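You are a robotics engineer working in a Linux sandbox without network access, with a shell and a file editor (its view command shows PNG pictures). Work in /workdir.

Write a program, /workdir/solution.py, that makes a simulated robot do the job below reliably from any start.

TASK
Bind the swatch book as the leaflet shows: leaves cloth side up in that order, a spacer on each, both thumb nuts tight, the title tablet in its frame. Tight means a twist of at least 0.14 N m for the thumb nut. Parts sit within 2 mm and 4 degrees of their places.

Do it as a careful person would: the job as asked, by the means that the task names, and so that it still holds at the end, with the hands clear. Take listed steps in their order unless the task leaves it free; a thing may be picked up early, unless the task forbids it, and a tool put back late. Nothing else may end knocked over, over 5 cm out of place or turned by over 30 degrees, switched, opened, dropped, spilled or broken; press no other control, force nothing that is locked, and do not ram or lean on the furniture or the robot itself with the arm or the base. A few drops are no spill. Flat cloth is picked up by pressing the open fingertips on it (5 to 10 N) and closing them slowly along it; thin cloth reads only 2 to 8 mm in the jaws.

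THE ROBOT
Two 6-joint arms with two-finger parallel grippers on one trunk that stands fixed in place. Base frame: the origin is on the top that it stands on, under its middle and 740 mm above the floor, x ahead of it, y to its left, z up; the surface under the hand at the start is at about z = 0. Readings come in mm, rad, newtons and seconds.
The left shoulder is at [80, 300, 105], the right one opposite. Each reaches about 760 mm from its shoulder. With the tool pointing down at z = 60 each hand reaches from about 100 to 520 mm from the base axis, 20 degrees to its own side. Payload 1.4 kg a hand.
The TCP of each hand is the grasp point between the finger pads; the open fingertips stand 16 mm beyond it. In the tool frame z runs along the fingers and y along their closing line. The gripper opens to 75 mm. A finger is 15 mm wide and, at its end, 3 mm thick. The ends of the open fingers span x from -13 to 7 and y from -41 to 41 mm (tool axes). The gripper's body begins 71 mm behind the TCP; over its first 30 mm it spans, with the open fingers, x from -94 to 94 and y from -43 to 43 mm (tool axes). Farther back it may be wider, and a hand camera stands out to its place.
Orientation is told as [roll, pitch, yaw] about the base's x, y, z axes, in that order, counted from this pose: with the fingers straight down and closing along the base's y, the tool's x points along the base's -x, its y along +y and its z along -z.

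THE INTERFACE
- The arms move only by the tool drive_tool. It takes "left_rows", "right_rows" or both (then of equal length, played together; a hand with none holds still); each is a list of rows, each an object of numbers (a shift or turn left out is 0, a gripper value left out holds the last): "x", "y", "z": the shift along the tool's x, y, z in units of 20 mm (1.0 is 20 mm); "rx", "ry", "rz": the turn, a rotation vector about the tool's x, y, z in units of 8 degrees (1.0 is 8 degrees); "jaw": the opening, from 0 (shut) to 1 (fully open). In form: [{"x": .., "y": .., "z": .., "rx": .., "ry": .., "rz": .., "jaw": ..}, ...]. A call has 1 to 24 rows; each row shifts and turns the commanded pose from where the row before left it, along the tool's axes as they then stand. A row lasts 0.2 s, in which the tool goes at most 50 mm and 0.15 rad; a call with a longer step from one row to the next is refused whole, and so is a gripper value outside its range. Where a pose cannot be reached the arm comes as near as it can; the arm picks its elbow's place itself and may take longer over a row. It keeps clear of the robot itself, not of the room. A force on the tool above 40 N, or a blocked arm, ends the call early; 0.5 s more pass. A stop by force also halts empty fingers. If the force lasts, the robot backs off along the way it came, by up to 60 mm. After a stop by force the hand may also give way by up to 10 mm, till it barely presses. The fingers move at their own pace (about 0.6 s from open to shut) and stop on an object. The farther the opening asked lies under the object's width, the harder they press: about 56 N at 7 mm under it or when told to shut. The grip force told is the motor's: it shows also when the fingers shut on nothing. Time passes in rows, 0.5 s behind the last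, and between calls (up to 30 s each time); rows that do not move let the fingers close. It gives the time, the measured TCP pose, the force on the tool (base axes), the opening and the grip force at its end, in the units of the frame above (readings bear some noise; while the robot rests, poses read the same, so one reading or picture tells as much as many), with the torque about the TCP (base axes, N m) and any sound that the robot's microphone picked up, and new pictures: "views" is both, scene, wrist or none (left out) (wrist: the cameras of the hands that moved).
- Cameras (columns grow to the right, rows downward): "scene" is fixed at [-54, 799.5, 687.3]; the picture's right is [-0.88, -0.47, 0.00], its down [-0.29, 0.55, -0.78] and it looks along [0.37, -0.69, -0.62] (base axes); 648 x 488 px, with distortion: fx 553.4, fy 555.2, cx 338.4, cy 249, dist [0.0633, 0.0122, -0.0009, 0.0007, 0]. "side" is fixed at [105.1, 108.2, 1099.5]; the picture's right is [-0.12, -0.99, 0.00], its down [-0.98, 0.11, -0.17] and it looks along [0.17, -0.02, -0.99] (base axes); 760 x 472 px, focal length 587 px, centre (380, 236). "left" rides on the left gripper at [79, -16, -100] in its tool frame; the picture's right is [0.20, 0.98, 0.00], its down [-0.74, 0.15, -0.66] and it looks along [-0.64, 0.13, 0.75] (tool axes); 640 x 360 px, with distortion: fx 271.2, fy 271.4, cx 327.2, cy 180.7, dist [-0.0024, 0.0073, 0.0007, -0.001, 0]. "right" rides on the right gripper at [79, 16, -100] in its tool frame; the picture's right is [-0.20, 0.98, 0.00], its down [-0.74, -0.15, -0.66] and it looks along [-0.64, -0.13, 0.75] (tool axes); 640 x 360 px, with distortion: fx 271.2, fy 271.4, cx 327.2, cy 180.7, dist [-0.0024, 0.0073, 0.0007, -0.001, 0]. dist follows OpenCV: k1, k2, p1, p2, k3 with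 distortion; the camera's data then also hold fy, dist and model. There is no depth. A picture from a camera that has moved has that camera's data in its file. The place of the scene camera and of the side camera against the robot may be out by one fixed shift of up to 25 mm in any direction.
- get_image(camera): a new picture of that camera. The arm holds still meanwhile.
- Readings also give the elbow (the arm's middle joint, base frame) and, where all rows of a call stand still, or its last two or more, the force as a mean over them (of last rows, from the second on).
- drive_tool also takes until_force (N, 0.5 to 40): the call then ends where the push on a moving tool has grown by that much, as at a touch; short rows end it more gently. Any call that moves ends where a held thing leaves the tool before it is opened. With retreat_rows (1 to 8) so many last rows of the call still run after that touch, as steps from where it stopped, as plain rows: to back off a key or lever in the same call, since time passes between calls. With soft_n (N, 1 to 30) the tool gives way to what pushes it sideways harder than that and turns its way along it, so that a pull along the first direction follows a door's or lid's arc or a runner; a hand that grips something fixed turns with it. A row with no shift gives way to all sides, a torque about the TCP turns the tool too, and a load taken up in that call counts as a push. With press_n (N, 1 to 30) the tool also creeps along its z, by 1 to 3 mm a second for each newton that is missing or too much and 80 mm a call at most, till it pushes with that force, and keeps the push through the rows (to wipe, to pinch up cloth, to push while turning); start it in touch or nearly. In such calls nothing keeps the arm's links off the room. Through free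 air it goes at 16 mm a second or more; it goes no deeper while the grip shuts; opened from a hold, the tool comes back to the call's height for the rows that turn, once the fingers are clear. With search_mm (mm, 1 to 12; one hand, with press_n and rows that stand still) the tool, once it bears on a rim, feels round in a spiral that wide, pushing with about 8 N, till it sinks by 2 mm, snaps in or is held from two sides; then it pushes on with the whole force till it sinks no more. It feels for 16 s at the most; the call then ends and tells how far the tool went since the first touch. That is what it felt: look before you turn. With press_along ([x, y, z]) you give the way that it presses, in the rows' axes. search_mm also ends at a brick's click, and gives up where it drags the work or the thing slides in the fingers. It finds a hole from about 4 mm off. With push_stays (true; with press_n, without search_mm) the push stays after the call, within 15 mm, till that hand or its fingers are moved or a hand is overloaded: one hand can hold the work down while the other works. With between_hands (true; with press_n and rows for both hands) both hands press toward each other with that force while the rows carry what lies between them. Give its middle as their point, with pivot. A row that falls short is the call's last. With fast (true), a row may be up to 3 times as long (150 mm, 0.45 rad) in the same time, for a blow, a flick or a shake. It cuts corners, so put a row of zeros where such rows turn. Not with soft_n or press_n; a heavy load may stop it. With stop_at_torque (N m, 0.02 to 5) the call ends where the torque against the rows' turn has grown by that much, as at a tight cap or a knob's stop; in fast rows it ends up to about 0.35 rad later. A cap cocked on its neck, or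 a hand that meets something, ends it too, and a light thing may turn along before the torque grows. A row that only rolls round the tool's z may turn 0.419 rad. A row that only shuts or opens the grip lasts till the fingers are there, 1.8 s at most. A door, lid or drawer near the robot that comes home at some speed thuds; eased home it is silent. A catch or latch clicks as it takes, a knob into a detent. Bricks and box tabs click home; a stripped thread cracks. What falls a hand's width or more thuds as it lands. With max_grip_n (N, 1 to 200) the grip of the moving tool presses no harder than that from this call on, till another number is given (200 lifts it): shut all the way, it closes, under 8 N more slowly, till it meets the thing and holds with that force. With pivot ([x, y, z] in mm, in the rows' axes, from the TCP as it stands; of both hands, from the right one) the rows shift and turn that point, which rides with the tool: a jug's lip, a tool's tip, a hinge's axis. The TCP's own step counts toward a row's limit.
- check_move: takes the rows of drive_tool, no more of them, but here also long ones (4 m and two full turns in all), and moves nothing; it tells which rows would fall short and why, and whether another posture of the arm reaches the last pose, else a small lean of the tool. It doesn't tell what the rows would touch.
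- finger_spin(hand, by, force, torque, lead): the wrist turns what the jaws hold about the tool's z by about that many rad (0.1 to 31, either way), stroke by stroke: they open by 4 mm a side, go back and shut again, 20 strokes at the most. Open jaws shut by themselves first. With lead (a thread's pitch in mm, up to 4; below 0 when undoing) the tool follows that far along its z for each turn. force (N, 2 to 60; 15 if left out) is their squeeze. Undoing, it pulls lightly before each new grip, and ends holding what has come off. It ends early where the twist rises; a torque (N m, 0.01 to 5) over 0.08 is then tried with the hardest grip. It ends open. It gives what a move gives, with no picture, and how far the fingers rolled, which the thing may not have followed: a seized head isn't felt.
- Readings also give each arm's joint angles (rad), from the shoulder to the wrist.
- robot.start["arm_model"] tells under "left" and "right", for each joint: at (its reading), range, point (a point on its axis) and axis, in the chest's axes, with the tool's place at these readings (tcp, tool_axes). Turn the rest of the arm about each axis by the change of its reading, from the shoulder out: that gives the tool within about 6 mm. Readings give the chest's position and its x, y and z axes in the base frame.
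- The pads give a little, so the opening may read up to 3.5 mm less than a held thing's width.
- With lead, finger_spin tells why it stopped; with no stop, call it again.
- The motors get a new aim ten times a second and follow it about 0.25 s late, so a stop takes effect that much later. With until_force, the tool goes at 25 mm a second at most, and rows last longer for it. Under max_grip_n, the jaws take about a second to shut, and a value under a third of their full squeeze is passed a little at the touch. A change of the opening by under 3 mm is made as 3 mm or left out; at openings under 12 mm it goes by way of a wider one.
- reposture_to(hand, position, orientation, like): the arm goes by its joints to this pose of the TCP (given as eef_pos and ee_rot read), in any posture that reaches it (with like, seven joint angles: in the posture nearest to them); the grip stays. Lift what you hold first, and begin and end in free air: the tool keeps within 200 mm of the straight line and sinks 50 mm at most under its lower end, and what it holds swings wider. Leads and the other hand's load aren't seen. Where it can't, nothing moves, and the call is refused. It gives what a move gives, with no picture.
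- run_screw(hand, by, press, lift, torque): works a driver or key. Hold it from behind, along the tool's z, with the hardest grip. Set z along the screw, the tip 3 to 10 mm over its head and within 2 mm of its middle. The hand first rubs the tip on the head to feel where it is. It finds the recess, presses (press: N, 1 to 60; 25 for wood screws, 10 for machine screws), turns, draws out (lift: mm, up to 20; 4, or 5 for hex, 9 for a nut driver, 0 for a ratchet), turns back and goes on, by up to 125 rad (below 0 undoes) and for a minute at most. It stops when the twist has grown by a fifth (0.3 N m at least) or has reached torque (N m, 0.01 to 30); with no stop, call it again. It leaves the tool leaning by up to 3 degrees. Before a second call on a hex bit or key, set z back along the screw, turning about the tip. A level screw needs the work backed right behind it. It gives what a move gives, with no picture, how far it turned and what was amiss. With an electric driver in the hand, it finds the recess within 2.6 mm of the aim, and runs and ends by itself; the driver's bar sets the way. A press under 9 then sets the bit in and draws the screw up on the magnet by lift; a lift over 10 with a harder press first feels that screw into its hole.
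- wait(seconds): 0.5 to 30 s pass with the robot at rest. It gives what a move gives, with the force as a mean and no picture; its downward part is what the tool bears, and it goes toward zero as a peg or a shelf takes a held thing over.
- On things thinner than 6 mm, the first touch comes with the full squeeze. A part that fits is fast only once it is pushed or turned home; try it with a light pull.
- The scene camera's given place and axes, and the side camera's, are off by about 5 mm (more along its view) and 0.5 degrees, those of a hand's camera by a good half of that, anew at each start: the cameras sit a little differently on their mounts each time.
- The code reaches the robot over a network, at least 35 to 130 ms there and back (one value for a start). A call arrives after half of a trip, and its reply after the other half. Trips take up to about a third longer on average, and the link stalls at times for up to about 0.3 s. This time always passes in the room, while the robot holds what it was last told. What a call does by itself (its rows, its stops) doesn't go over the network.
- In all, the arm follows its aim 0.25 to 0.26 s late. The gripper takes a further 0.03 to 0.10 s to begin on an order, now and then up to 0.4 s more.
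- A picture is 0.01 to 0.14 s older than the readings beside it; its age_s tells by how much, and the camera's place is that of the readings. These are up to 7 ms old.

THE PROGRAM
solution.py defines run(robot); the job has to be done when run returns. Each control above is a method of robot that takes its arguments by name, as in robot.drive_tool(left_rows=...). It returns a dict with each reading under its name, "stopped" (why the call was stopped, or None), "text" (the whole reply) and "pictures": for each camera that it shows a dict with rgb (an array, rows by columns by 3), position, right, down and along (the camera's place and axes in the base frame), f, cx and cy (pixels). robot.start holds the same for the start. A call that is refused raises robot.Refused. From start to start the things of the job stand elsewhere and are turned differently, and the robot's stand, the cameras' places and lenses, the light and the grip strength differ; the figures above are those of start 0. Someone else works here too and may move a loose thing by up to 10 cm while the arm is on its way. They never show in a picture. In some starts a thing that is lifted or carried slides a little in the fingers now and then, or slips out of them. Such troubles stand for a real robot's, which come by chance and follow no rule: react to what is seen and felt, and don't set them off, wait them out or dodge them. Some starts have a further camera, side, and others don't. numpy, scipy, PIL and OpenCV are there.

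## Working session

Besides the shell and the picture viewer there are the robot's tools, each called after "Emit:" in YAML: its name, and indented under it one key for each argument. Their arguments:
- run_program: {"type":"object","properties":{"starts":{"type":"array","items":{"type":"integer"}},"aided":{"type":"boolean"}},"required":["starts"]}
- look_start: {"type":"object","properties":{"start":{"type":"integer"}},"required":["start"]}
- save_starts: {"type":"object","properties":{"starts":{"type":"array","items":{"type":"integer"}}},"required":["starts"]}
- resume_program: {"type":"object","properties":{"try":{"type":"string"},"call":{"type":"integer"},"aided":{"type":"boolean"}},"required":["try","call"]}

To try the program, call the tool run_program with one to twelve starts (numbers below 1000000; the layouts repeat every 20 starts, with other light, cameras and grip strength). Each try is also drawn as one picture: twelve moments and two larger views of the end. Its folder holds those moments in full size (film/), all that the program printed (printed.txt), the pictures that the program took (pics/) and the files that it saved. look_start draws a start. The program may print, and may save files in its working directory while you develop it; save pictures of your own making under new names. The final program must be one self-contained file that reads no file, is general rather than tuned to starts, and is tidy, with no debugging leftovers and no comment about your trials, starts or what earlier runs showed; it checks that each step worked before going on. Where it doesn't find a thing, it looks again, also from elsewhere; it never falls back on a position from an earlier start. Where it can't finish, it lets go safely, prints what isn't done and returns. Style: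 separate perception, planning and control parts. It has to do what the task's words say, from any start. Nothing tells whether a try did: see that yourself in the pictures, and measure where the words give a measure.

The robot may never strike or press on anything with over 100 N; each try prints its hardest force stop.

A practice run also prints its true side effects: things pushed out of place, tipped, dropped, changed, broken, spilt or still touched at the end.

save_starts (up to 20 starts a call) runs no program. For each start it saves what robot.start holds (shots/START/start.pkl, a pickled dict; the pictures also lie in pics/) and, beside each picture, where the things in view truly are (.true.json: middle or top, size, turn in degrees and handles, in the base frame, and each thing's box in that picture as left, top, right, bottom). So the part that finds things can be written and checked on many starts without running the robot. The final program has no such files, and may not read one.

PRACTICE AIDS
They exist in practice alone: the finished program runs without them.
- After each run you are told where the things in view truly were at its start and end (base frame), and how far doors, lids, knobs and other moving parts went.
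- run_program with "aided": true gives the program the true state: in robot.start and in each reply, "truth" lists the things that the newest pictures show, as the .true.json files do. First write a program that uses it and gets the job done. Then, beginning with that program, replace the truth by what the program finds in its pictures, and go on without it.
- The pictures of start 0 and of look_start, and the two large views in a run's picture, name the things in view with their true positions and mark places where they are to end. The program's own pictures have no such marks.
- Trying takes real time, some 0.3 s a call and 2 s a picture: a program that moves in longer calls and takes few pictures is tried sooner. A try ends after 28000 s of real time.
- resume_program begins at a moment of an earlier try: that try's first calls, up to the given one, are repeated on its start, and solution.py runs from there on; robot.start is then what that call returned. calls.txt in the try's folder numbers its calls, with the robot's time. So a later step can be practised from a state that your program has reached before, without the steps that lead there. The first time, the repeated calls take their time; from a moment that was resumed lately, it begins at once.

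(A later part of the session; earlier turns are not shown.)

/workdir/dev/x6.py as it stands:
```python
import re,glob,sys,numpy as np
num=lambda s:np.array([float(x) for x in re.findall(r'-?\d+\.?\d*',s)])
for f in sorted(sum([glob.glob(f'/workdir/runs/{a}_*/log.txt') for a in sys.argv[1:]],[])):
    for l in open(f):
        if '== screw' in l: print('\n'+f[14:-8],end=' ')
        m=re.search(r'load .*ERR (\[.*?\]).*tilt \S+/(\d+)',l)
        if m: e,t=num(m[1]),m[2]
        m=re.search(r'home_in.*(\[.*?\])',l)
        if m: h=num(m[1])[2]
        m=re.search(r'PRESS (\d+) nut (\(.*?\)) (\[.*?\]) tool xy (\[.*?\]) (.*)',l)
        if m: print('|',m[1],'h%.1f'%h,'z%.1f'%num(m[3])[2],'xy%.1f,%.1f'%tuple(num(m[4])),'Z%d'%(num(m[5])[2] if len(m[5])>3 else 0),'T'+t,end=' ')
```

Emit:
run_program:
  starts: [200,202,203,205,207,209,210,214,217,218,228,231]
  aided: true

```text
start 200: the program ran to its end; ended at 1250 s after 898 calls; force stops 0; side effects: none; picture: runs/042_start200/film.png
truly, at the start (base frame, mm): red swatch leaf middle [410.0, -215.0, 17.0], turned 0.0 degrees; card spacer middle [255.0, 470.0, 16.0], turned -90.0 degrees; yellow swatch leaf middle [410.0, 305.0, 17.0], turned 0.0 degrees; card spacer middle [255.0, 360.0, 16.0], turned -90.0 degrees; green swatch leaf middle [410.0, -305.0, 17.0], turned 0.0 degrees; card spacer middle [255.0, 250.0, 16.0], turned -90.0 degrees; blue swatch leaf middle [410.0, 485.0, 17.0], turned 0.0 degrees; card spacer middle [255.0, -180.0, 16.0], turned -90.0 degrees; purple swatch leaf middle [410.0, 395.0, 17.0], turned 0.0 degrees; card spacer middle [255.0, -290.0, 16.0], turned -90.0 degrees; front cover middle [412.0, -125.0, 18.0], turned 0.0 degrees; title tablet middle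 [455.0, 170.0, 17.0], turned -90.0 degrees; thumb nut middle [472.0, 90.0, 13.0], turned 7.0 degrees; thumb nut middle [391.0, 118.0, 13.0], turned 172.0 degrees; binding board middle [370.0, 90.0, 7.0], turned -90.0 degrees; back cover middle [330.0, 88.0, 28.0], turned -90.0 degrees
truly, at the end (base frame, mm): red swatch leaf middle [330.0, 91.0, 13.0], turned -90.0 degrees; card spacer middle [331.0, 148.0, 25.0], turned -90.0 degrees; yellow swatch leaf middle [331.0, 90.0, 18.0], turned -90.0 degrees; card spacer middle [330.0, 147.0, 19.0], turned -90.0 degrees; green swatch leaf middle [331.0, 90.0, 24.0], turned -90.0 degrees; card spacer middle [331.0, 148.0, 14.0], turned -90.0 degrees; blue swatch leaf middle [331.0, 90.0, 29.0], turned -90.0 degrees; card spacer middle [331.0, 147.0, 30.0], turned -90.0 degrees; purple swatch leaf middle [330.0, 91.0, 35.0], turned -91.0 degrees; card spacer middle [330.0, 148.0, 36.0], turned -91.0 degrees; front cover middle [330.0, 89.0, 41.0], turned -90.0 degrees; title tablet middle [330.0, 47.0, 44.0], turned -90.0 degrees; thumb nut middle [331.0, 123.0, 49.0], turned -154.0 degrees; thumb nut middle [331.0, 171.0, 49.0], turned 106.0 degrees; back cover middle [330.0, 88.0, 28.0], turned -90.0 degrees; binding board middle [370.0, 90.0, 7.0], turned -90.0 degrees
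The leaflet's order is red, yellow, green, blue, purple.
A thumb nut is tight at 0.19 N m.
A thumb nut is tight at 0.23 N m.
The book is bound.
END 898 t 1249.8 cpu 124

start 202: the program ran to its end; ended at 1225 s after 841 calls; force stops 0; side effects: none; picture: runs/042_start202/film.png
truly, at the start (base frame, mm): red swatch leaf middle [410.0, -215.0, 17.0], turned 0.0 degrees; card spacer middle [255.0, 470.0, 16.0], turned -90.0 degrees; yellow swatch leaf middle [410.0, 305.0, 17.0], turned 0.0 degrees; card spacer middle [255.0, 360.0, 16.0], turned -90.0 degrees; green swatch leaf middle [410.0, -305.0, 17.0], turned 0.0 degrees; card spacer middle [255.0, 250.0, 16.0], turned -90.0 degrees; blue swatch leaf middle [410.0, 485.0, 17.0], turned 0.0 degrees; card spacer middle [255.0, -180.0, 16.0], turned -90.0 degrees; purple swatch leaf middle [410.0, 395.0, 17.0], turned 0.0 degrees; card spacer middle [255.0, -290.0, 16.0], turned -90.0 degrees; front cover middle [412.0, -125.0, 18.0], turned 0.0 degrees; title tablet middle [455.0, 170.0, 17.0], turned -90.0 degrees; thumb nut middle [272.0, 45.0, 13.0], turned 175.0 degrees; thumb nut middle [239.0, -64.0, 13.0], turned -173.0 degrees; binding board middle [370.0, 90.0, 7.0], turned -90.0 degrees; back cover middle [330.0, 88.0, 28.0], turned -90.0 degrees
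truly, at the end (base frame, mm): red swatch leaf middle [330.0, 89.0, 13.0], turned -90.0 degrees; card spacer middle [331.0, 147.0, 25.0], turned -90.0 degrees; yellow swatch leaf middle [330.0, 90.0, 18.0], turned -91.0 degrees; card spacer middle [331.0, 147.0, 19.0], turned -91.0 degrees; green swatch leaf middle [330.0, 89.0, 24.0], turned -90.0 degrees; card spacer middle [331.0, 146.0, 14.0], turned -90.0 degrees; blue swatch leaf middle [330.0, 90.0, 29.0], turned -91.0 degrees; card spacer middle [331.0, 147.0, 30.0], turned -91.0 degrees; purple swatch leaf middle [330.0, 89.0, 35.0], turned -90.0 degrees; card spacer middle [330.0, 146.0, 36.0], turned -90.0 degrees; front cover middle [329.0, 88.0, 41.0], turned -90.0 degrees; title tablet middle [329.0, 46.0, 44.0], turned -90.0 degrees; thumb nut middle [331.0, 171.0, 49.0], turned -116.0 degrees; thumb nut middle [330.0, 123.0, 49.0], turned 123.0 degrees; back cover middle [330.0, 88.0, 28.0], turned -90.0 degrees; binding board middle [370.0, 90.0, 7.0], turned -90.0 degrees
The leaflet's order is red, yellow, green, blue, purple.
A thumb nut is tight at 0.20 N m.
A thumb nut is tight at 0.19 N m.
The book is bound.
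END 841 t 1224.7 cpu 123

start 203: the program ran to its end; ended at 1400 s after 961 calls; force stops 0; side effects: none; picture: runs/042_start203/film.png
truly, at the start (base frame, mm): red swatch leaf middle [410.0, -265.0, 17.0], turned 0.0 degrees; card spacer middle [255.0, 420.0, 16.0], turned -90.0 degrees; yellow swatch leaf middle [410.0, 255.0, 17.0], turned 0.0 degrees; card spacer middle [255.0, 310.0, 16.0], turned -90.0 degrees; green swatch leaf middle [410.0, -355.0, 17.0], turned 0.0 degrees; card spacer middle [255.0, 200.0, 16.0], turned -90.0 degrees; blue swatch leaf middle [410.0, 435.0, 17.0], turned 0.0 degrees; card spacer middle [255.0, -230.0, 16.0], turned -90.0 degrees; purple swatch leaf middle [410.0, 345.0, 17.0], turned 0.0 degrees; card spacer middle [255.0, -340.0, 16.0], turned -90.0 degrees; front cover middle [412.0, -175.0, 18.0], turned 0.0 degrees; title tablet middle [455.0, 120.0, 17.0], turned -90.0 degrees; thumb nut middle [467.0, 192.0, 13.0], turned -56.0 degrees; thumb nut middle [562.0, -287.0, 7.0], turned -133.0 degrees; binding board middle [370.0, 40.0, 7.0], turned -90.0 degrees; back cover middle [330.0, 38.0, 28.0], turned -90.0 degrees
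truly, at the end (base frame, mm): red swatch leaf middle [331.0, 40.0, 13.0], turned -90.0 degrees; card spacer middle [331.0, 96.0, 25.0], turned -90.0 degrees; yellow swatch leaf middle [331.0, 40.0, 18.0], turned -90.0 degrees; green swatch leaf middle [332.0, 39.0, 24.0], turned -90.0 degrees; card spacer middle [331.0, 96.0, 19.0], turned -90.0 degrees; blue swatch leaf middle [332.0, 39.0, 29.0], turned -89.0 degrees; card spacer middle [331.0, 96.0, 30.0], turned -90.0 degrees; purple swatch leaf middle [332.0, 39.0, 35.0], turned -89.0 degrees; card spacer middle [331.0, 96.0, 36.0], turned -90.0 degrees; front cover middle [331.0, 37.0, 41.0], turned -90.0 degrees; title tablet middle [331.0, -5.0, 44.0], turned -90.0 degrees; thumb nut middle [331.0, 120.0, 49.0], turned -157.0 degrees; thumb nut middle [331.0, 72.0, 49.0], turned 71.0 degrees; back cover middle [331.0, 37.0, 28.0], turned -90.0 degrees; binding board middle [370.0, 40.0, 7.0], turned -90.0 degrees
solution.py:2145: UserWarning: Gimbal lock detected. Setting third angle to zero since it is not possible to uniquely determine all angles.
  def g(self,*a,**k): return after(f,self,*a,**k)
The leaflet's order is red, yellow, green, blue, purple.
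Trying again: the red leaf slipped out of the fingers.
Trying again: the green leaf slipped out of the fingers.
A thumb nut is tight at 0.22 N m.
A thumb nut is tight at 0.20 N m.
The book is bound.
END 961 t 1400.0 cpu 185

start 205: the program ran to its end; ended at 1267 s after 853 calls; force stops 0; side effects: none; picture: runs/042_start205/film.png
truly, at the start (base frame, mm): red swatch leaf middle [410.0, -215.0, 17.0], turned 0.0 degrees; card spacer middle [255.0, 470.0, 16.0], turned -90.0 degrees; yellow swatch leaf middle [410.0, 305.0, 17.0], turned 0.0 degrees; card spacer middle [255.0, 360.0, 16.0], turned -90.0 degrees; green swatch leaf middle [410.0, -305.0, 17.0], turned 0.0 degrees; card spacer middle [255.0, 250.0, 16.0], turned -90.0 degrees; blue swatch leaf middle [410.0, 485.0, 17.0], turned 0.0 degrees; card spacer middle [255.0, -180.0, 16.0], turned -90.0 degrees; purple swatch leaf middle [410.0, 395.0, 17.0], turned 0.0 degrees; card spacer middle [255.0, -290.0, 16.0], turned -90.0 degrees; front cover middle [412.0, -125.0, 18.0], turned 0.0 degrees; title tablet middle [455.0, 170.0, 17.0], turned -90.0 degrees; thumb nut middle [297.0, -57.0, 13.0], turned 152.0 degrees; thumb nut middle [210.0, 134.0, 13.0], turned 125.0 degrees; binding board middle [370.0, 90.0, 7.0], turned -90.0 degrees; back cover middle [330.0, 88.0, 28.0], turned -90.0 degrees
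truly, at the end (base frame, mm): red swatch leaf middle [331.0, 89.0, 13.0], turned -90.0 degrees; card spacer middle [331.0, 147.0, 25.0], turned -91.0 degrees; yellow swatch leaf middle [330.0, 90.0, 18.0], turned -90.0 degrees; green swatch leaf middle [330.0, 89.0, 24.0], turned -90.0 degrees; card spacer middle [331.0, 147.0, 14.0], turned -90.0 degrees; blue swatch leaf middle [330.0, 89.0, 29.0], turned -90.0 degrees; card spacer middle [330.0, 146.0, 30.0], turned -91.0 degrees; purple swatch leaf middle [330.0, 89.0, 35.0], turned -90.0 degrees; card spacer middle [330.0, 146.0, 36.0], turned -90.0 degrees; front cover middle [330.0, 87.0, 41.0], turned -90.0 degrees; title tablet middle [330.0, 45.0, 44.0], turned -91.0 degrees; thumb nut middle [330.0, 122.0, 49.0], turned 51.0 degrees; thumb nut middle [331.0, 170.0, 49.0], turned 67.0 degrees; back cover middle [330.0, 87.0, 28.0], turned -90.0 degrees; binding board middle [370.0, 90.0, 7.0], turned -90.0 degrees
The leaflet's order is red, yellow, green, blue, purple.
A thumb nut is tight at 0.20 N m.
A thumb nut is tight at 0.20 N m.
The book is bound.
END 853 t 1267.4 cpu 127

start 207: the program ran to its end; ended at 1677 s after 1000 calls; force stops 10, the hardest at 60 N; side effects: sw front is still touched; sw nut0 is still touched; picture: runs/042_start207/film.png
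truly, at the start (base frame, mm): red swatch leaf middle [410.0, -265.0, 17.0], turned 0.0 degrees; card spacer middle [255.0, 420.0, 16.0], turned -90.0 degrees; yellow swatch leaf middle [410.0, 255.0, 17.0], turned 0.0 degrees; card spacer middle [255.0, 310.0, 16.0], turned -90.0 degrees; green swatch leaf middle [410.0, -355.0, 17.0], turned 0.0 degrees; card spacer middle [255.0, 200.0, 16.0], turned -90.0 degrees; blue swatch leaf middle [410.0, 435.0, 17.0], turned 0.0 degrees; card spacer middle [255.0, -230.0, 16.0], turned -90.0 degrees; purple swatch leaf middle [410.0, 345.0, 17.0], turned 0.0 degrees; card spacer middle [255.0, -340.0, 16.0], turned -90.0 degrees; front cover middle [412.0, -175.0, 18.0], turned 0.0 degrees; title tablet middle [455.0, 120.0, 17.0], turned -90.0 degrees; thumb nut middle [432.0, -48.0, 13.0], turned -41.0 degrees; thumb nut middle [227.0, 63.0, 13.0], turned -133.0 degrees; binding board middle [370.0, 40.0, 7.0], turned -90.0 degrees; back cover middle [330.0, 38.0, 28.0], turned -90.0 degrees
truly, at the end (base frame, mm): red swatch leaf middle [310.0, 370.0, 106.0], turned 2.0 degrees; card spacer middle [253.0, 368.0, 113.0], turned 2.0 degrees; yellow swatch leaf middle [309.0, 369.0, 112.0], turned 1.0 degrees; card spacer middle [253.0, 368.0, 103.0], turned 2.0 degrees; green swatch leaf middle [309.0, 369.0, 117.0], turned 2.0 degrees; card spacer middle [253.0, 368.0, 108.0], turned 2.0 degrees; blue swatch leaf middle [309.0, 370.0, 123.0], turned 2.0 degrees; card spacer middle [252.0, 368.0, 119.0], turned 2.0 degrees; purple swatch leaf middle [308.0, 370.0, 128.0], turned 2.0 degrees; card spacer middle [251.0, 368.0, 124.0], turned 2.0 degrees; front cover middle [310.0, 370.0, 134.0], turned 2.0 degrees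; title tablet middle [457.0, 119.0, 17.0], turned -90.0 degrees; thumb nut middle [273.0, 368.0, 146.0], turned 124.0 degrees; thumb nut middle [226.0, 366.0, 136.0], turned -107.0 degrees; back cover middle [310.0, 370.0, 121.0], turned 2.0 degrees; binding board middle [372.0, 39.0, 7.0], turned -90.0 degrees
Trying again: the nut did not get down to its spot.
Trying again: the board has been moved.
Trying again: the nut did not get down to its spot.
Trying again: the nut did not get down to its spot.
Traceback (most recent call last):
Not done: the nut could not be fitted. Still to be fitted: tablet, nut.
The left hand did not come clear: the nut did not get down to its spot.
END 1000 t 1676.8 cpu 471

start 209: the program ran to its end; ended at 1375 s after 970 calls; force stops 0; side effects: none; picture: runs/042_start209/film.png
truly, at the start (base frame, mm): red swatch leaf middle [410.0, -265.0, 17.0], turned 0.0 degrees; card spacer middle [255.0, 420.0, 16.0], turned -90.0 degrees; yellow swatch leaf middle [410.0, 255.0, 17.0], turned 0.0 degrees; card spacer middle [255.0, 310.0, 16.0], turned -90.0 degrees; green swatch leaf middle [410.0, -355.0, 17.0], turned 0.0 degrees; card spacer middle [255.0, 200.0, 16.0], turned -90.0 degrees; blue swatch leaf middle [410.0, 435.0, 17.0], turned 0.0 degrees; card spacer middle [255.0, -230.0, 16.0], turned -90.0 degrees; purple swatch leaf middle [410.0, 345.0, 17.0], turned 0.0 degrees; card spacer middle [255.0, -340.0, 16.0], turned -90.0 degrees; front cover middle [412.0, -175.0, 18.0], turned 0.0 degrees; title tablet middle [455.0, 120.0, 17.0], turned -90.0 degrees; thumb nut middle [399.0, 41.0, 13.0], turned -128.0 degrees; thumb nut middle [408.0, -35.0, 13.0], turned 135.0 degrees; binding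 board middle [370.0, 40.0, 7.0], turned -90.0 degrees; back cover middle [330.0, 38.0, 28.0], turned -90.0 degrees
truly, at the end (base frame, mm): red swatch leaf middle [331.0, 40.0, 13.0], turned -90.0 degrees; card spacer middle [330.0, 97.0, 25.0], turned -90.0 degrees; yellow swatch leaf middle [330.0, 40.0, 18.0], turned -91.0 degrees; card spacer middle [330.0, 96.0, 14.0], turned -90.0 degrees; green swatch leaf middle [331.0, 40.0, 24.0], turned -90.0 degrees; card spacer middle [331.0, 97.0, 19.0], turned -90.0 degrees; blue swatch leaf middle [330.0, 40.0, 29.0], turned -90.0 degrees; card spacer middle [331.0, 97.0, 30.0], turned -90.0 degrees; purple swatch leaf middle [331.0, 40.0, 35.0], turned -90.0 degrees; card spacer middle [331.0, 97.0, 36.0], turned -90.0 degrees; front cover middle [331.0, 38.0, 41.0], turned -90.0 degrees; title tablet middle [332.0, -3.0, 44.0], turned -90.0 degrees; thumb nut middle [331.0, 121.0, 49.0], turned 136.0 degrees; thumb nut middle [331.0, 73.0, 49.0], turned -27.0 degrees; back cover middle [331.0, 38.0, 28.0], turned -90.0 degrees; binding board middle [370.0, 40.0, 7.0], turned -90.0 degrees
The leaflet's order is red, yellow, green, blue, purple.
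Trying again: the spacer hangs on the posts.
A thumb nut is tight at 0.20 N m.
A thumb nut is tight at 0.19 N m.
The book is bound.
END 970 t 1375.4 cpu 138

start 210: the program ran to its end; ended at 1411 s after 965 calls; force stops 0; side effects: none; picture: runs/042_start210/film.png
truly, at the start (base frame, mm): red swatch leaf middle [410.0, -265.0, 17.0], turned 0.0 degrees; card spacer middle [255.0, 420.0, 16.0], turned -90.0 degrees; yellow swatch leaf middle [410.0, 255.0, 17.0], turned 0.0 degrees; card spacer middle [255.0, 310.0, 16.0], turned -90.0 degrees; green swatch leaf middle [410.0, -355.0, 17.0], turned 0.0 degrees; card spacer middle [255.0, 200.0, 16.0], turned -90.0 degrees; blue swatch leaf middle [410.0, 435.0, 17.0], turned 0.0 degrees; card spacer middle [255.0, -230.0, 16.0], turned -90.0 degrees; purple swatch leaf middle [410.0, 345.0, 17.0], turned 0.0 degrees; card spacer middle [255.0, -340.0, 16.0], turned -90.0 degrees; front cover middle [412.0, -175.0, 18.0], turned 0.0 degrees; title tablet middle [455.0, 120.0, 17.0], turned -90.0 degrees; thumb nut middle [197.0, -131.0, 8.0], turned 89.0 degrees; thumb nut middle [360.0, 198.0, 13.0], turned -102.0 degrees; binding board middle [370.0, 40.0, 7.0], turned -90.0 degrees; back cover middle [330.0, 38.0, 28.0], turned -90.0 degrees
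truly, at the end (base frame, mm): red swatch leaf middle [330.0, 39.0, 13.0], turned -91.0 degrees; card spacer middle [331.0, 97.0, 25.0], turned -90.0 degrees; yellow swatch leaf middle [331.0, 40.0, 18.0], turned -90.0 degrees; card spacer middle [331.0, 97.0, 14.0], turned -90.0 degrees; green swatch leaf middle [330.0, 40.0, 24.0], turned -90.0 degrees; card spacer middle [331.0, 97.0, 19.0], turned -90.0 degrees; blue swatch leaf middle [331.0, 40.0, 29.0], turned -90.0 degrees; card spacer middle [331.0, 97.0, 30.0], turned -90.0 degrees; purple swatch leaf middle [331.0, 40.0, 35.0], turned -90.0 degrees; card spacer middle [331.0, 97.0, 36.0], turned -90.0 degrees; front cover middle [330.0, 38.0, 41.0], turned -90.0 degrees; title tablet middle [330.0, -4.0, 44.0], turned -90.0 degrees; thumb nut middle [331.0, 72.0, 49.0], turned 174.0 degrees; thumb nut middle [331.0, 120.0, 49.0], turned -164.0 degrees; back cover middle [330.0, 37.0, 28.0], turned -90.0 degrees; binding board middle [370.0, 40.0, 7.0], turned -90.0 degrees
The leaflet's order is red, yellow, green, blue, purple.
Trying again: the front cover slipped out of the fingers.
A thumb nut is tight at 0.20 N m.
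Trying again: the nut did not go on.
A thumb nut is tight at 0.21 N m.
The book is bound.
END 965 t 1411.3 cpu 166

start 214: the program ran to its end; ended at 1336 s after 891 calls; force stops 0; side effects: none; picture: runs/042_start214/film.png
truly, at the start (base frame, mm): red swatch leaf middle [410.0, -315.0, 17.0], turned 0.0 degrees; card spacer middle [255.0, 370.0, 16.0], turned -90.0 degrees; yellow swatch leaf middle [410.0, 205.0, 17.0], turned 0.0 degrees; card spacer middle [255.0, 260.0, 16.0], turned -90.0 degrees; green swatch leaf middle [410.0, -405.0, 17.0], turned 0.0 degrees; card spacer middle [255.0, 150.0, 16.0], turned -90.0 degrees; blue swatch leaf middle [410.0, 385.0, 17.0], turned 0.0 degrees; card spacer middle [255.0, -280.0, 16.0], turned -90.0 degrees; purple swatch leaf middle [410.0, 295.0, 17.0], turned 0.0 degrees; card spacer middle [255.0, -390.0, 16.0], turned -90.0 degrees; front cover middle [412.0, -225.0, 18.0], turned 0.0 degrees; title tablet middle [455.0, 70.0, 17.0], turned -90.0 degrees; thumb nut middle [317.0, 135.0, 13.0], turned 92.0 degrees; thumb nut middle [505.0, 96.0, 13.0], turned 127.0 degrees; binding board middle [370.0, -10.0, 7.0], turned -90.0 degrees; back cover middle [330.0, -12.0, 28.0], turned -90.0 degrees
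truly, at the end (base frame, mm): red swatch leaf middle [331.0, -9.0, 13.0], turned -89.0 degrees; card spacer middle [331.0, 48.0, 19.0], turned -90.0 degrees; yellow swatch leaf middle [330.0, -10.0, 18.0], turned -90.0 degrees; card spacer middle [331.0, 48.0, 14.0], turned -91.0 degrees; green swatch leaf middle [331.0, -9.0, 24.0], turned -90.0 degrees; card spacer middle [331.0, 48.0, 25.0], turned -90.0 degrees; blue swatch leaf middle [331.0, -10.0, 29.0], turned -90.0 degrees; card spacer middle [331.0, 48.0, 30.0], turned -90.0 degrees; purple swatch leaf middle [331.0, -9.0, 35.0], turned -90.0 degrees; card spacer middle [331.0, 48.0, 36.0], turned -90.0 degrees; front cover middle [330.0, -11.0, 41.0], turned -90.0 degrees; title tablet middle [331.0, -53.0, 44.0], turned -90.0 degrees; thumb nut middle [331.0, 72.0, 49.0], turned 21.0 degrees; thumb nut middle [330.0, 24.0, 49.0], turned -69.0 degrees; back cover middle [330.0, -11.0, 28.0], turned -90.0 degrees; binding board middle [370.0, -10.0, 7.0], turned -90.0 degrees
The leaflet's order is red, yellow, green, blue, purple.
Trying again: the front cover slipped out of the fingers.
A thumb nut is tight at 0.19 N m.
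A thumb nut is tight at 0.20 N m.
The book is bound.
END 891 t 1336.4 cpu 151

start 217: the program ran to its end; ended at 1404 s after 1016 calls; force stops 0; side effects: none; picture: runs/042_start217/film.png
truly, at the start (base frame, mm): red swatch leaf middle [410.0, -265.0, 17.0], turned 0.0 degrees; card spacer middle [255.0, 420.0, 16.0], turned -90.0 degrees; yellow swatch leaf middle [410.0, 255.0, 17.0], turned 0.0 degrees; card spacer middle [255.0, 310.0, 16.0], turned -90.0 degrees; green swatch leaf middle [410.0, -355.0, 17.0], turned 0.0 degrees; card spacer middle [255.0, 200.0, 16.0], turned -90.0 degrees; blue swatch leaf middle [410.0, 435.0, 17.0], turned 0.0 degrees; card spacer middle [255.0, -230.0, 16.0], turned -90.0 degrees; purple swatch leaf middle [410.0, 345.0, 17.0], turned 0.0 degrees; card spacer middle [255.0, -340.0, 16.0], turned -90.0 degrees; front cover middle [412.0, -175.0, 18.0], turned 0.0 degrees; title tablet middle [455.0, 120.0, 17.0], turned -90.0 degrees; thumb nut middle [272.0, 125.0, 13.0], turned -130.0 degrees; thumb nut middle [226.0, -124.0, 13.0], turned -109.0 degrees; binding board middle [370.0, 40.0, 7.0], turned -90.0 degrees; back cover middle [330.0, 38.0, 28.0], turned -90.0 degrees
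truly, at the end (base frame, mm): red swatch leaf middle [332.0, 40.0, 13.0], turned -90.0 degrees; card spacer middle [332.0, 98.0, 25.0], turned -90.0 degrees; yellow swatch leaf middle [331.0, 40.0, 18.0], turned -91.0 degrees; card spacer middle [332.0, 98.0, 14.0], turned -91.0 degrees; green swatch leaf middle [332.0, 40.0, 24.0], turned -90.0 degrees; card spacer middle [332.0, 97.0, 19.0], turned -91.0 degrees; blue swatch leaf middle [331.0, 40.0, 29.0], turned -91.0 degrees; card spacer middle [332.0, 98.0, 30.0], turned -90.0 degrees; purple swatch leaf middle [332.0, 40.0, 35.0], turned -90.0 degrees; card spacer middle [332.0, 98.0, 36.0], turned -90.0 degrees; front cover middle [332.0, 38.0, 41.0], turned -90.0 degrees; title tablet middle [332.0, -4.0, 44.0], turned -90.0 degrees; thumb nut middle [332.0, 121.0, 49.0], turned -40.0 degrees; thumb nut middle [332.0, 73.0, 49.0], turned 28.0 degrees; back cover middle [332.0, 38.0, 28.0], turned -90.0 degrees; binding board middle [372.0, 40.0, 7.0], turned -90.0 degrees
The leaflet's order is red, yellow, green, blue, purple.
A thumb nut is tight at 0.21 N m.
Trying again: the nut did not go on.
A thumb nut is tight at 0.20 N m.
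The book is bound.
END 1016 t 1404.1 cpu 169

start 218: the program ran to its end; ended at 1375 s after 1004 calls; force stops 0; side effects: none; picture: runs/042_start218/film.png
truly, at the start (base frame, mm): red swatch leaf middle [410.0, -265.0, 17.0], turned 0.0 degrees; card spacer middle [255.0, 420.0, 16.0], turned -90.0 degrees; yellow swatch leaf middle [410.0, 255.0, 17.0], turned 0.0 degrees; card spacer middle [255.0, 310.0, 16.0], turned -90.0 degrees; green swatch leaf middle [410.0, -355.0, 17.0], turned 0.0 degrees; card spacer middle [255.0, 200.0, 16.0], turned -90.0 degrees; blue swatch leaf middle [410.0, 435.0, 17.0], turned 0.0 degrees; card spacer middle [255.0, -230.0, 16.0], turned -90.0 degrees; purple swatch leaf middle [410.0, 345.0, 17.0], turned 0.0 degrees; card spacer middle [255.0, -340.0, 16.0], turned -90.0 degrees; front cover middle [412.0, -175.0, 18.0], turned 0.0 degrees; title tablet middle [455.0, 120.0, 17.0], turned -90.0 degrees; thumb nut middle [453.0, -114.0, 13.0], turned -173.0 degrees; thumb nut middle [480.0, -38.0, 13.0], turned 86.0 degrees; binding board middle [370.0, 40.0, 7.0], turned -90.0 degrees; back cover middle [330.0, 38.0, 28.0], turned -90.0 degrees
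truly, at the end (base frame, mm): red swatch leaf middle [330.0, 40.0, 13.0], turned -90.0 degrees; card spacer middle [331.0, 97.0, 25.0], turned -90.0 degrees; yellow swatch leaf middle [331.0, 40.0, 18.0], turned -90.0 degrees; card spacer middle [330.0, 97.0, 14.0], turned -91.0 degrees; green swatch leaf middle [330.0, 40.0, 24.0], turned -90.0 degrees; card spacer middle [331.0, 97.0, 19.0], turned -90.0 degrees; blue swatch leaf middle [330.0, 40.0, 29.0], turned -90.0 degrees; card spacer middle [330.0, 97.0, 30.0], turned -90.0 degrees; purple swatch leaf middle [330.0, 40.0, 35.0], turned -90.0 degrees; front cover middle [329.0, 38.0, 41.0], turned -91.0 degrees; title tablet middle [328.0, -4.0, 44.0], turned -91.0 degrees; thumb nut middle [330.0, 74.0, 49.0], turned 31.0 degrees; thumb nut middle [331.0, 122.0, 49.0], turned -123.0 degrees; back cover middle [330.0, 39.0, 28.0], turned -90.0 degrees; binding board middle [370.0, 40.0, 7.0], turned -90.0 degrees
The leaflet's order is red, yellow, green, blue, purple.
A thumb nut is tight at 0.21 N m.
A thumb nut is tight at 0.23 N m.
The book is bound.
END 1004 t 1374.9 cpu 137

start 228: the program ran to its end; ended at 1213 s after 851 calls; force stops 0; side effects: none; picture: runs/042_start228/film.png
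truly, at the start (base frame, mm): red swatch leaf middle [410.0, -215.0, 17.0], turned 0.0 degrees; card spacer middle [255.0, 470.0, 16.0], turned -90.0 degrees; yellow swatch leaf middle [410.0, 305.0, 17.0], turned 0.0 degrees; card spacer middle [255.0, 360.0, 16.0], turned -90.0 degrees; green swatch leaf middle [410.0, -305.0, 17.0], turned 0.0 degrees; card spacer middle [255.0, 250.0, 16.0], turned -90.0 degrees; blue swatch leaf middle [410.0, 485.0, 17.0], turned 0.0 degrees; card spacer middle [255.0, -180.0, 16.0], turned -90.0 degrees; purple swatch leaf middle [410.0, 395.0, 17.0], turned 0.0 degrees; card spacer middle [255.0, -290.0, 16.0], turned -90.0 degrees; front cover middle [412.0, -125.0, 18.0], turned 0.0 degrees; title tablet middle [455.0, 170.0, 17.0], turned -90.0 degrees; thumb nut middle [250.0, 169.0, 13.0], turned -151.0 degrees; thumb nut middle [225.0, 81.0, 13.0], turned 2.0 degrees; binding board middle [370.0, 90.0, 7.0], turned -90.0 degrees; back cover middle [330.0, 88.0, 28.0], turned -90.0 degrees
truly, at the end (base frame, mm): red swatch leaf middle [331.0, 91.0, 13.0], turned -90.0 degrees; card spacer middle [331.0, 147.0, 25.0], turned -90.0 degrees; yellow swatch leaf middle [331.0, 90.0, 18.0], turned -90.0 degrees; green swatch leaf middle [331.0, 91.0, 24.0], turned -90.0 degrees; card spacer middle [331.0, 148.0, 14.0], turned -90.0 degrees; blue swatch leaf middle [331.0, 91.0, 29.0], turned -90.0 degrees; card spacer middle [331.0, 148.0, 30.0], turned -90.0 degrees; purple swatch leaf middle [331.0, 90.0, 35.0], turned -90.0 degrees; card spacer middle [331.0, 148.0, 36.0], turned -90.0 degrees; front cover middle [331.0, 89.0, 41.0], turned -90.0 degrees; title tablet middle [331.0, 46.0, 44.0], turned -90.0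 degrees; thumb nut middle [331.0, 171.0, 49.0], turned 157.0 degrees; thumb nut middle [331.0, 123.0, 49.0], turned -53.0 degrees; back cover middle [331.0, 88.0, 28.0], turned -90.0 degrees; binding board middle [370.0, 90.0, 7.0], turned -90.0 degrees
The leaflet's order is red, yellow, green, blue, purple.
A thumb nut is tight at 0.20 N m.
A thumb nut is tight at 0.23 N m.
The book is bound.
END 851 t 1213.0 cpu 142

start 231: the program ran to its end; ended at 1298 s after 889 calls; force stops 0; side effects: none; picture: runs/042_start231/film.png
truly, at the start (base frame, mm): red swatch leaf middle [410.0, -315.0, 17.0], turned 0.0 degrees; card spacer middle [255.0, 370.0, 16.0], turned -90.0 degrees; yellow swatch leaf middle [410.0, 205.0, 17.0], turned 0.0 degrees; card spacer middle [255.0, 260.0, 16.0], turned -90.0 degrees; green swatch leaf middle [410.0, -405.0, 17.0], turned 0.0 degrees; card spacer middle [255.0, 150.0, 16.0], turned -90.0 degrees; blue swatch leaf middle [410.0, 385.0, 17.0], turned 0.0 degrees; card spacer middle [255.0, -280.0, 16.0], turned -90.0 degrees; purple swatch leaf middle [410.0, 295.0, 17.0], turned 0.0 degrees; card spacer middle [255.0, -390.0, 16.0], turned -90.0 degrees; front cover middle [412.0, -225.0, 18.0], turned 0.0 degrees; title tablet middle [455.0, 70.0, 17.0], turned -90.0 degrees; thumb nut middle [361.0, -141.0, 13.0], turned -153.0 degrees; thumb nut middle [433.0, -1.0, 13.0], turned 73.0 degrees; binding board middle [370.0, -10.0, 7.0], turned -90.0 degrees; back cover middle [330.0, -12.0, 28.0], turned -90.0 degrees
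truly, at the end (base frame, mm): red swatch leaf middle [330.0, -10.0, 13.0], turned -90.0 degrees; yellow swatch leaf middle [329.0, -10.0, 18.0], turned -91.0 degrees; card spacer middle [330.0, 47.0, 14.0], turned -90.0 degrees; green swatch leaf middle [330.0, -10.0, 24.0], turned -90.0 degrees; card spacer middle [330.0, 47.0, 25.0], turned -90.0 degrees; blue swatch leaf middle [330.0, -10.0, 29.0], turned -90.0 degrees; card spacer middle [330.0, 47.0, 30.0], turned -90.0 degrees; purple swatch leaf middle [329.0, -10.0, 35.0], turned -91.0 degrees; card spacer middle [330.0, 47.0, 36.0], turned -90.0 degrees; front cover middle [329.0, -12.0, 41.0], turned -90.0 degrees; title tablet middle [329.0, -54.0, 44.0], turned -90.0 degrees; thumb nut middle [330.0, 23.0, 49.0], turned 22.0 degrees; thumb nut middle [331.0, 71.0, 49.0], turned 154.0 degrees; back cover middle [330.0, -12.0, 28.0], turned -90.0 degrees; binding board middle [370.0, -10.0, 7.0], turned -90.0 degrees
The leaflet's order is red, yellow, green, blue, purple.
A thumb nut is tight at 0.20 N m.
A thumb nut is tight at 0.19 N m.
The book is bound.
END 889 t 1298.3 cpu 143
```

```bash
cd /workdir && python dev/x6.py 042 | cut -c1-520; python dev/x1.py 042 | head -12; grep -n "Trying\|== \|STOPPED" runs/042_start207/log.txt | tail -48 | cut -c1-130 | head -24
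```

```text
042_start200 | 516 h-0.9 z-0.2 xy-5.1,-0.5 Z57 T0 | 523 h-0.9 z-1.3 xy0.2,-0.4 Z55 T0 
042_start200 | 720 h-1.8 z-0.7 xy-4.2,0.6 Z57 T0 | 727 h0.5 z-1.4 xy-0.1,-0.7 Z55 T0 
042_start202 | 506 h-0.4 z-0.2 xy-5.8,0.6 Z57 T1 | 513 h1.1 z-1.4 xy-1.3,0.5 Z55 T0 
042_start202 | 686 h-0.6 z-2.8 xy-6.1,0.4 Z57 T1 | 693 h-0.4 z-1.4 xy-0.3,0.0 Z55 T0 
042_start203 | 567 h-1.0 z-0.1 xy-5.0,-0.2 Z57 T0 | 574 h1.4 z0.2 xy-1.1,0.5 Z57 T1 | 581 h0.1 z0.6 xy-1.9,0.4 Z57 T7 | 588 h-0.8 z-0.7 xy-0.3,-0.4 Z55 T0 
042_start203 | 779 h-0.6 z-1.2 xy-5.1,0.5 Z57 T0 | 786 h-0.2 z-1.4 xy-0.3,-0.1 Z55 T0 
042_start205 | 526 h-0.2 z-2.1 xy-5.2,0.4 Z57 T1 | 533 h0.5 z-1.3 xy-0.2,-0.2 Z55 T0 
042_start205 | 670 h-0.9 z-1.5 xy-5.4,-0.2 Z57 T0 | 677 h-0.0 z-1.2 xy-0.6,-0.5 Z56 T1 
042_start207 | 541 h0.4 z-1.2 xy-6.5,0.2 Z57 T0 | 548 h0.5 z-1.5 xy0.1,0.2 Z55 T0 
042_start207 | 749 h-0.7 z-3.6 xy-1.5,-0.0 Z55 T0 | 756 h-0.5 z0.0 xy1.2,-0.1 Z55 T0 | 763 h0.8 z1.1 xy-2.2,0.3 Z57 T1 | 770 h-1.2 z0.1 xy1.8,-0.3 Z55 T0 | 777 h0.5 z0.3 xy1.2,-0.4 Z55 T1 | 784 h0.6 z1.3 xy-0.1,0.8 Z57 T1 | 791 h-1.3 z0.1 xy1.7,-0.1 Z55 T0 | 798 h2.8 z-0.4 xy2.0,-0.3 Z55 T0 | 805 h-0.5 z-0.3 xy1.8,-0.4 Z55 T0 | 812 h0.6 z0.7 xy-1.6,0.2 Z57 T1 | 819 h0.4 z0.8 xy-0.4,-1.5 Z57 T1 
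042_start207 | 861 h-0.6 z-2.3 xy-4.4,0.2 Z57 T1 | 868 h-0.4 z0.9 xy0.6,0.0 Z58 T1 | 875 h0.5 z0.6 xy-1.4,0.1 Z59 T2 | 882 h-0.9 z0.1 xy0.0,-0.9 Z59 T5 | 889 h0.1 z0.2 xy0.6,-0.3 Z59 T5 | 896 h-0.3 z-0.2 xy4.0,-1.7 Z58 T2 
042_start209 | 558 h-0.8 z-0.5 xy-5.9,-0.0 Z57 T0 | 565 h-0.2 z-1.4 xy0.6,-0.0 Z55 T0 
042_start209 | 758 h0.2 z-1.6 xy-5.5,0.1 Z57 T0 | 765 h-0.1 z-1.1 xy-0.1,-0.4 Z56 T1 
042_start210 | 511 h0.5 z-0.7 xy-5.7,-0.3 Z57 T0 | 518 h0.4 z-1.7 xy-0.3,0.2 Z55 T0 
042_start210 | 689 h0.0 z-1.4 xy-4.4,1.1 Z57 T0 | 696 h-0.3 z0.1 xy-1.0,0.4 Z57 T1 | 703 h1.8 z0.4 xy-1.9,0.7 Z57 T2 | 710 h0.3 z-0.2 xy0.4,-0.4 Z56 T6 | 717 h-0.3 z-0.2 xy0.6,-0.1 Z56 T6 | 724 h-0.4 z0.7 xy-0.2,1.1 Z57 T6 | 731 h-0.1 z1.2 xy-2.2,0.1 Z57 T1 | 738 h-1.8 z0.2 xy1.2,-0.4 Z55 T1 | 745 h0.2 z1.2 xy-1.7,0.1 Z57 T1 | 752 h-0.3 z1.5 xy-0.4,0.7 Z57 T7 | 759 h1.2 z2.0 xy-1.4,-1.1 Z57 T8 
042_start210 | 800 h-0.5 z-0.9 xy-5.0,0.3 Z57 T1 | 807 h0.4 z-1.2 xy0.5,-0.7 Z55 T0 
042_start214 | 547 h-0.9 z-0.7 xy-4.7,0.4 Z57 T1 | 554 h0.5 z-1.4 xy0.4,-0.3 Z55 T0 
042_start214 | 713 h-0.0 z0.1 xy-5.1,-0.8 Z57 T1 | 720 h-1.8 z-0.9 xy-1.0,-0.7 Z56 T6 
042_start217 | 549 h-0.4 z-0.8 xy-5.9,0.8 Z57 T0 | 556 h0.1 z-1.5 xy0.2,-0.2 Z55 T0 
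042_start217 | 718 h-1.7 z-3.7 xy-4.4,-0.3 Z57 T1 | 725 h0.3 z0.0 xy-0.2,-0.0 Z56 T5 | 732 h0.6 z0.8 xy-2.0,0.6 Z57 T5 | 739 h-1.2 z0.1 xy0.1,-0.5 Z56 T1 | 746 h0.2 z-0.6 xy-0.3,0.0 Z55 T0 | 753 h-0.4 z-0.6 xy0.6,0.2 Z55 T0 | 760 h0.4 z0.7 xy-1.9,0.2 Z57 T0 | 767 h-0.7 z0.0 xy1.0,0.3 Z56 T7 | 774 h0.9 z0.1 xy-2.4,-0.2 Z56 T7 | 781 h-0.0 z0.9 xy-1.4,0.8 Z58 T15 | 788 h-0.6 z0.5 xy-0.5,-1.1 Z58 T14 
042_start217 | 830 h-0.6 z-1.7 xy-5.9,0.6 Z57 T1 | 837 h-0.3 z-0.8 xy0.1,-0.1 Z56 T1 
042_start218 | 573 h-0.9 z-1.4 xy-4.0,-0.8 Z57 T0 | 580 h0.6 z-0.2 xy-0.7,0.4 Z57 T4 | 587 h0.1 z-0.1 xy-1.6,0.5 Z57 T6 | 594 h-0.7 z0.2 xy1.0,-0.9 Z57 T5 | 601 h-0.8 z0.1 xy-0.4,0.5 Z57 T5 | 608 h0.0 z0.1 xy0.3,0.5 Z57 T6 | 615 h1.4 z-0.5 xy-3.6,-0.3 Z57 T5 | 622 h-0.6 z-1.4 xy2.3,0.1 Z56 T6 
042_start218 | 812 h0.2 z-2.6 xy-6.4,1.2 Z57 T0 | 819 h-0.2 z-1.0 xy-0.2,-0.8 Z56 T1 
042_start228 | 537 h-0.5 z-0.3 xy-5.2,0.1 Z57 T1 | 544 h0.3 z-1.5 xy-0.5,-0.6 Z55 T0 
042_start228 | 696 h0.5 z-1.2 xy-6.6,0.6 Z57 T0 | 703 h-0.1 z-0.9 xy-0.6,-0.3 Z56 T0 
042_start231 | 518 h-0.1 z0.5 xy-4.0,-0.7 Z57 T0 | 525 h0.1 z-1.3 xy-0.3,-0.6 Z55 T0 
042_start231 | 725 h-0.2 z-0.5 xy-6.2,0.3 Z57 T0 | 732 h1.1 z-1.6 xy0.0,-0.6 Z55 T0 
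042_start200 l1 s1 l1 s1 l1 s1 l1 s1 l1 s1 c1 n2 n2
042_start202 l1 s2 l1 s1 l1 s1 l1 s1 l1 s1 c1 n2 n2
042_start203 l1 s1 l1 s1 l1 s1 l2 s2 l1 s1 c2 n4 n2
042_start205 l1 s1 l1 s1 l1 s1 l1 s1 l1 s1 c1 n2 n2
042_start207 l1 s1 l1 s1 l2 s1 l1 s1 l1 s1 c2 n2 n11 n6
042_start209 l1 s1 l1 s1 l1 s1 l1 s2 l1 s2 s1 c1 n2 n2
042_start210 l1 s1 l1 s1 l1 s1 l1 s2 l1 s1 c1 n2 n11 n2
042_start214 l1 s1 l1 s1 l1 s1 l1 s2 l1 s1 c0 c1 n2 n2
042_start217 l1 s3 l2 s1 l1 s1 l1 s2 l1 s1 c2 n2 n11 n2
042_start218 l2 s1 l1 s1 l1 s1 l2 s1 l2 s2 c1 n8 n2
042_start228 l2 s1 l1 s1 l1 s1 l1 s1 l1 s3 c1 n2 n2
042_start231 l1 s1 l1 s1 l1 s1 l1 s1 l1 s2 c1 n2 n2
308:454 == pick right front cover t 590.0 [ 341.6 -180.9   14.     0.     0.    -1.7] tool [ 401.6 -182.6   27.  -180.     0.   17
316:467 == put_down right front cover t 619.7 [219.2 -21.1   6.    0.    0.  -61.7] 
322:477 == pick left front cover t 635.3 [218.6 -20.5   6.   -0.    0.  -61.4] tool [ 221.   -24.9   22.  -180.    -0.   118.6]
330:491 == thread left front cover t 657.7 [326.5  91.9  37.3   0.   -0.  -91.6] 
347:515 == pick left nut t 684.7 [223.   59.9   6.    0.    0.    0. ] tool [223.   59.9  26.5 180.    0.  180. ]
355:529 == screw left nut t 703.0 [327.2 115.9  42.3   0.    0.  -36.2] 
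433:694 == pick right nut t 941.2 [424.6 -56.8   6.    0.    0.    0. ] tool [424.6 -56.8  26.5 180.    0.  -60. ]
441:707 == put_down right nut t 960.7 [219.3  -0.2   6.    0.    0.  -91.7] 
450:726 == pick left nut t 996.8 [218.2  -1.1   6.    0.    0.    0. ] tool [218.2  -1.1  26.5 180.    0.  180. ]
458:737 == screw left nut t 1012.6 [325.8  67.9  42.3   0.    0.  -42.8] 
507:Trying again: the nut did not go on.
508:821 == put_down left nut t 1114.8 [ 219.3   -0.2    6.1    0.1    0.5 -134.6] 
518:838 == pick left nut t 1143.0 [216.6  -1.    6.    0.    0.    0. ] tool [216.6  -1.   26.5 180.    0.  180. ]
526:849 == screw left nut t 1158.9 [325.8  67.9  42.3   0.    0.  -43.2] 
558:Trying again: the board has been moved.
559:904 == put_down left nut t 1256.1 [ 225.    -4.2    6.1   -0.5    0.1 -135. ] 
563:   STOPPED 910 drive_tool stopped in row 3 (left hand): the force on the tool passed its limit at 60 N (the readings are from 
564:Trying again: the nut did not get down to its spot.
565:912 == put_down left nut t 1283.6 [ 225.1   -4.2    6.    -0.     0.1 -167. ] 
568:   STOPPED 918 drive_tool stopped in row 3 (left hand): the force on the tool passed its limit at 41 N (the readings are from 
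569:Trying again: the nut did not get down to its spot.
570:920 == put_down left nut t 1293.7 [224.9  -4.3   6.1   0.3   1.1  41. ] 
574:   STOPPED 929 drive_tool stopped in row 2 (left hand): the force on the tool passed its limit at 47 N (the readings are from 
575:Trying again: the nut did not get down to its spot.
```

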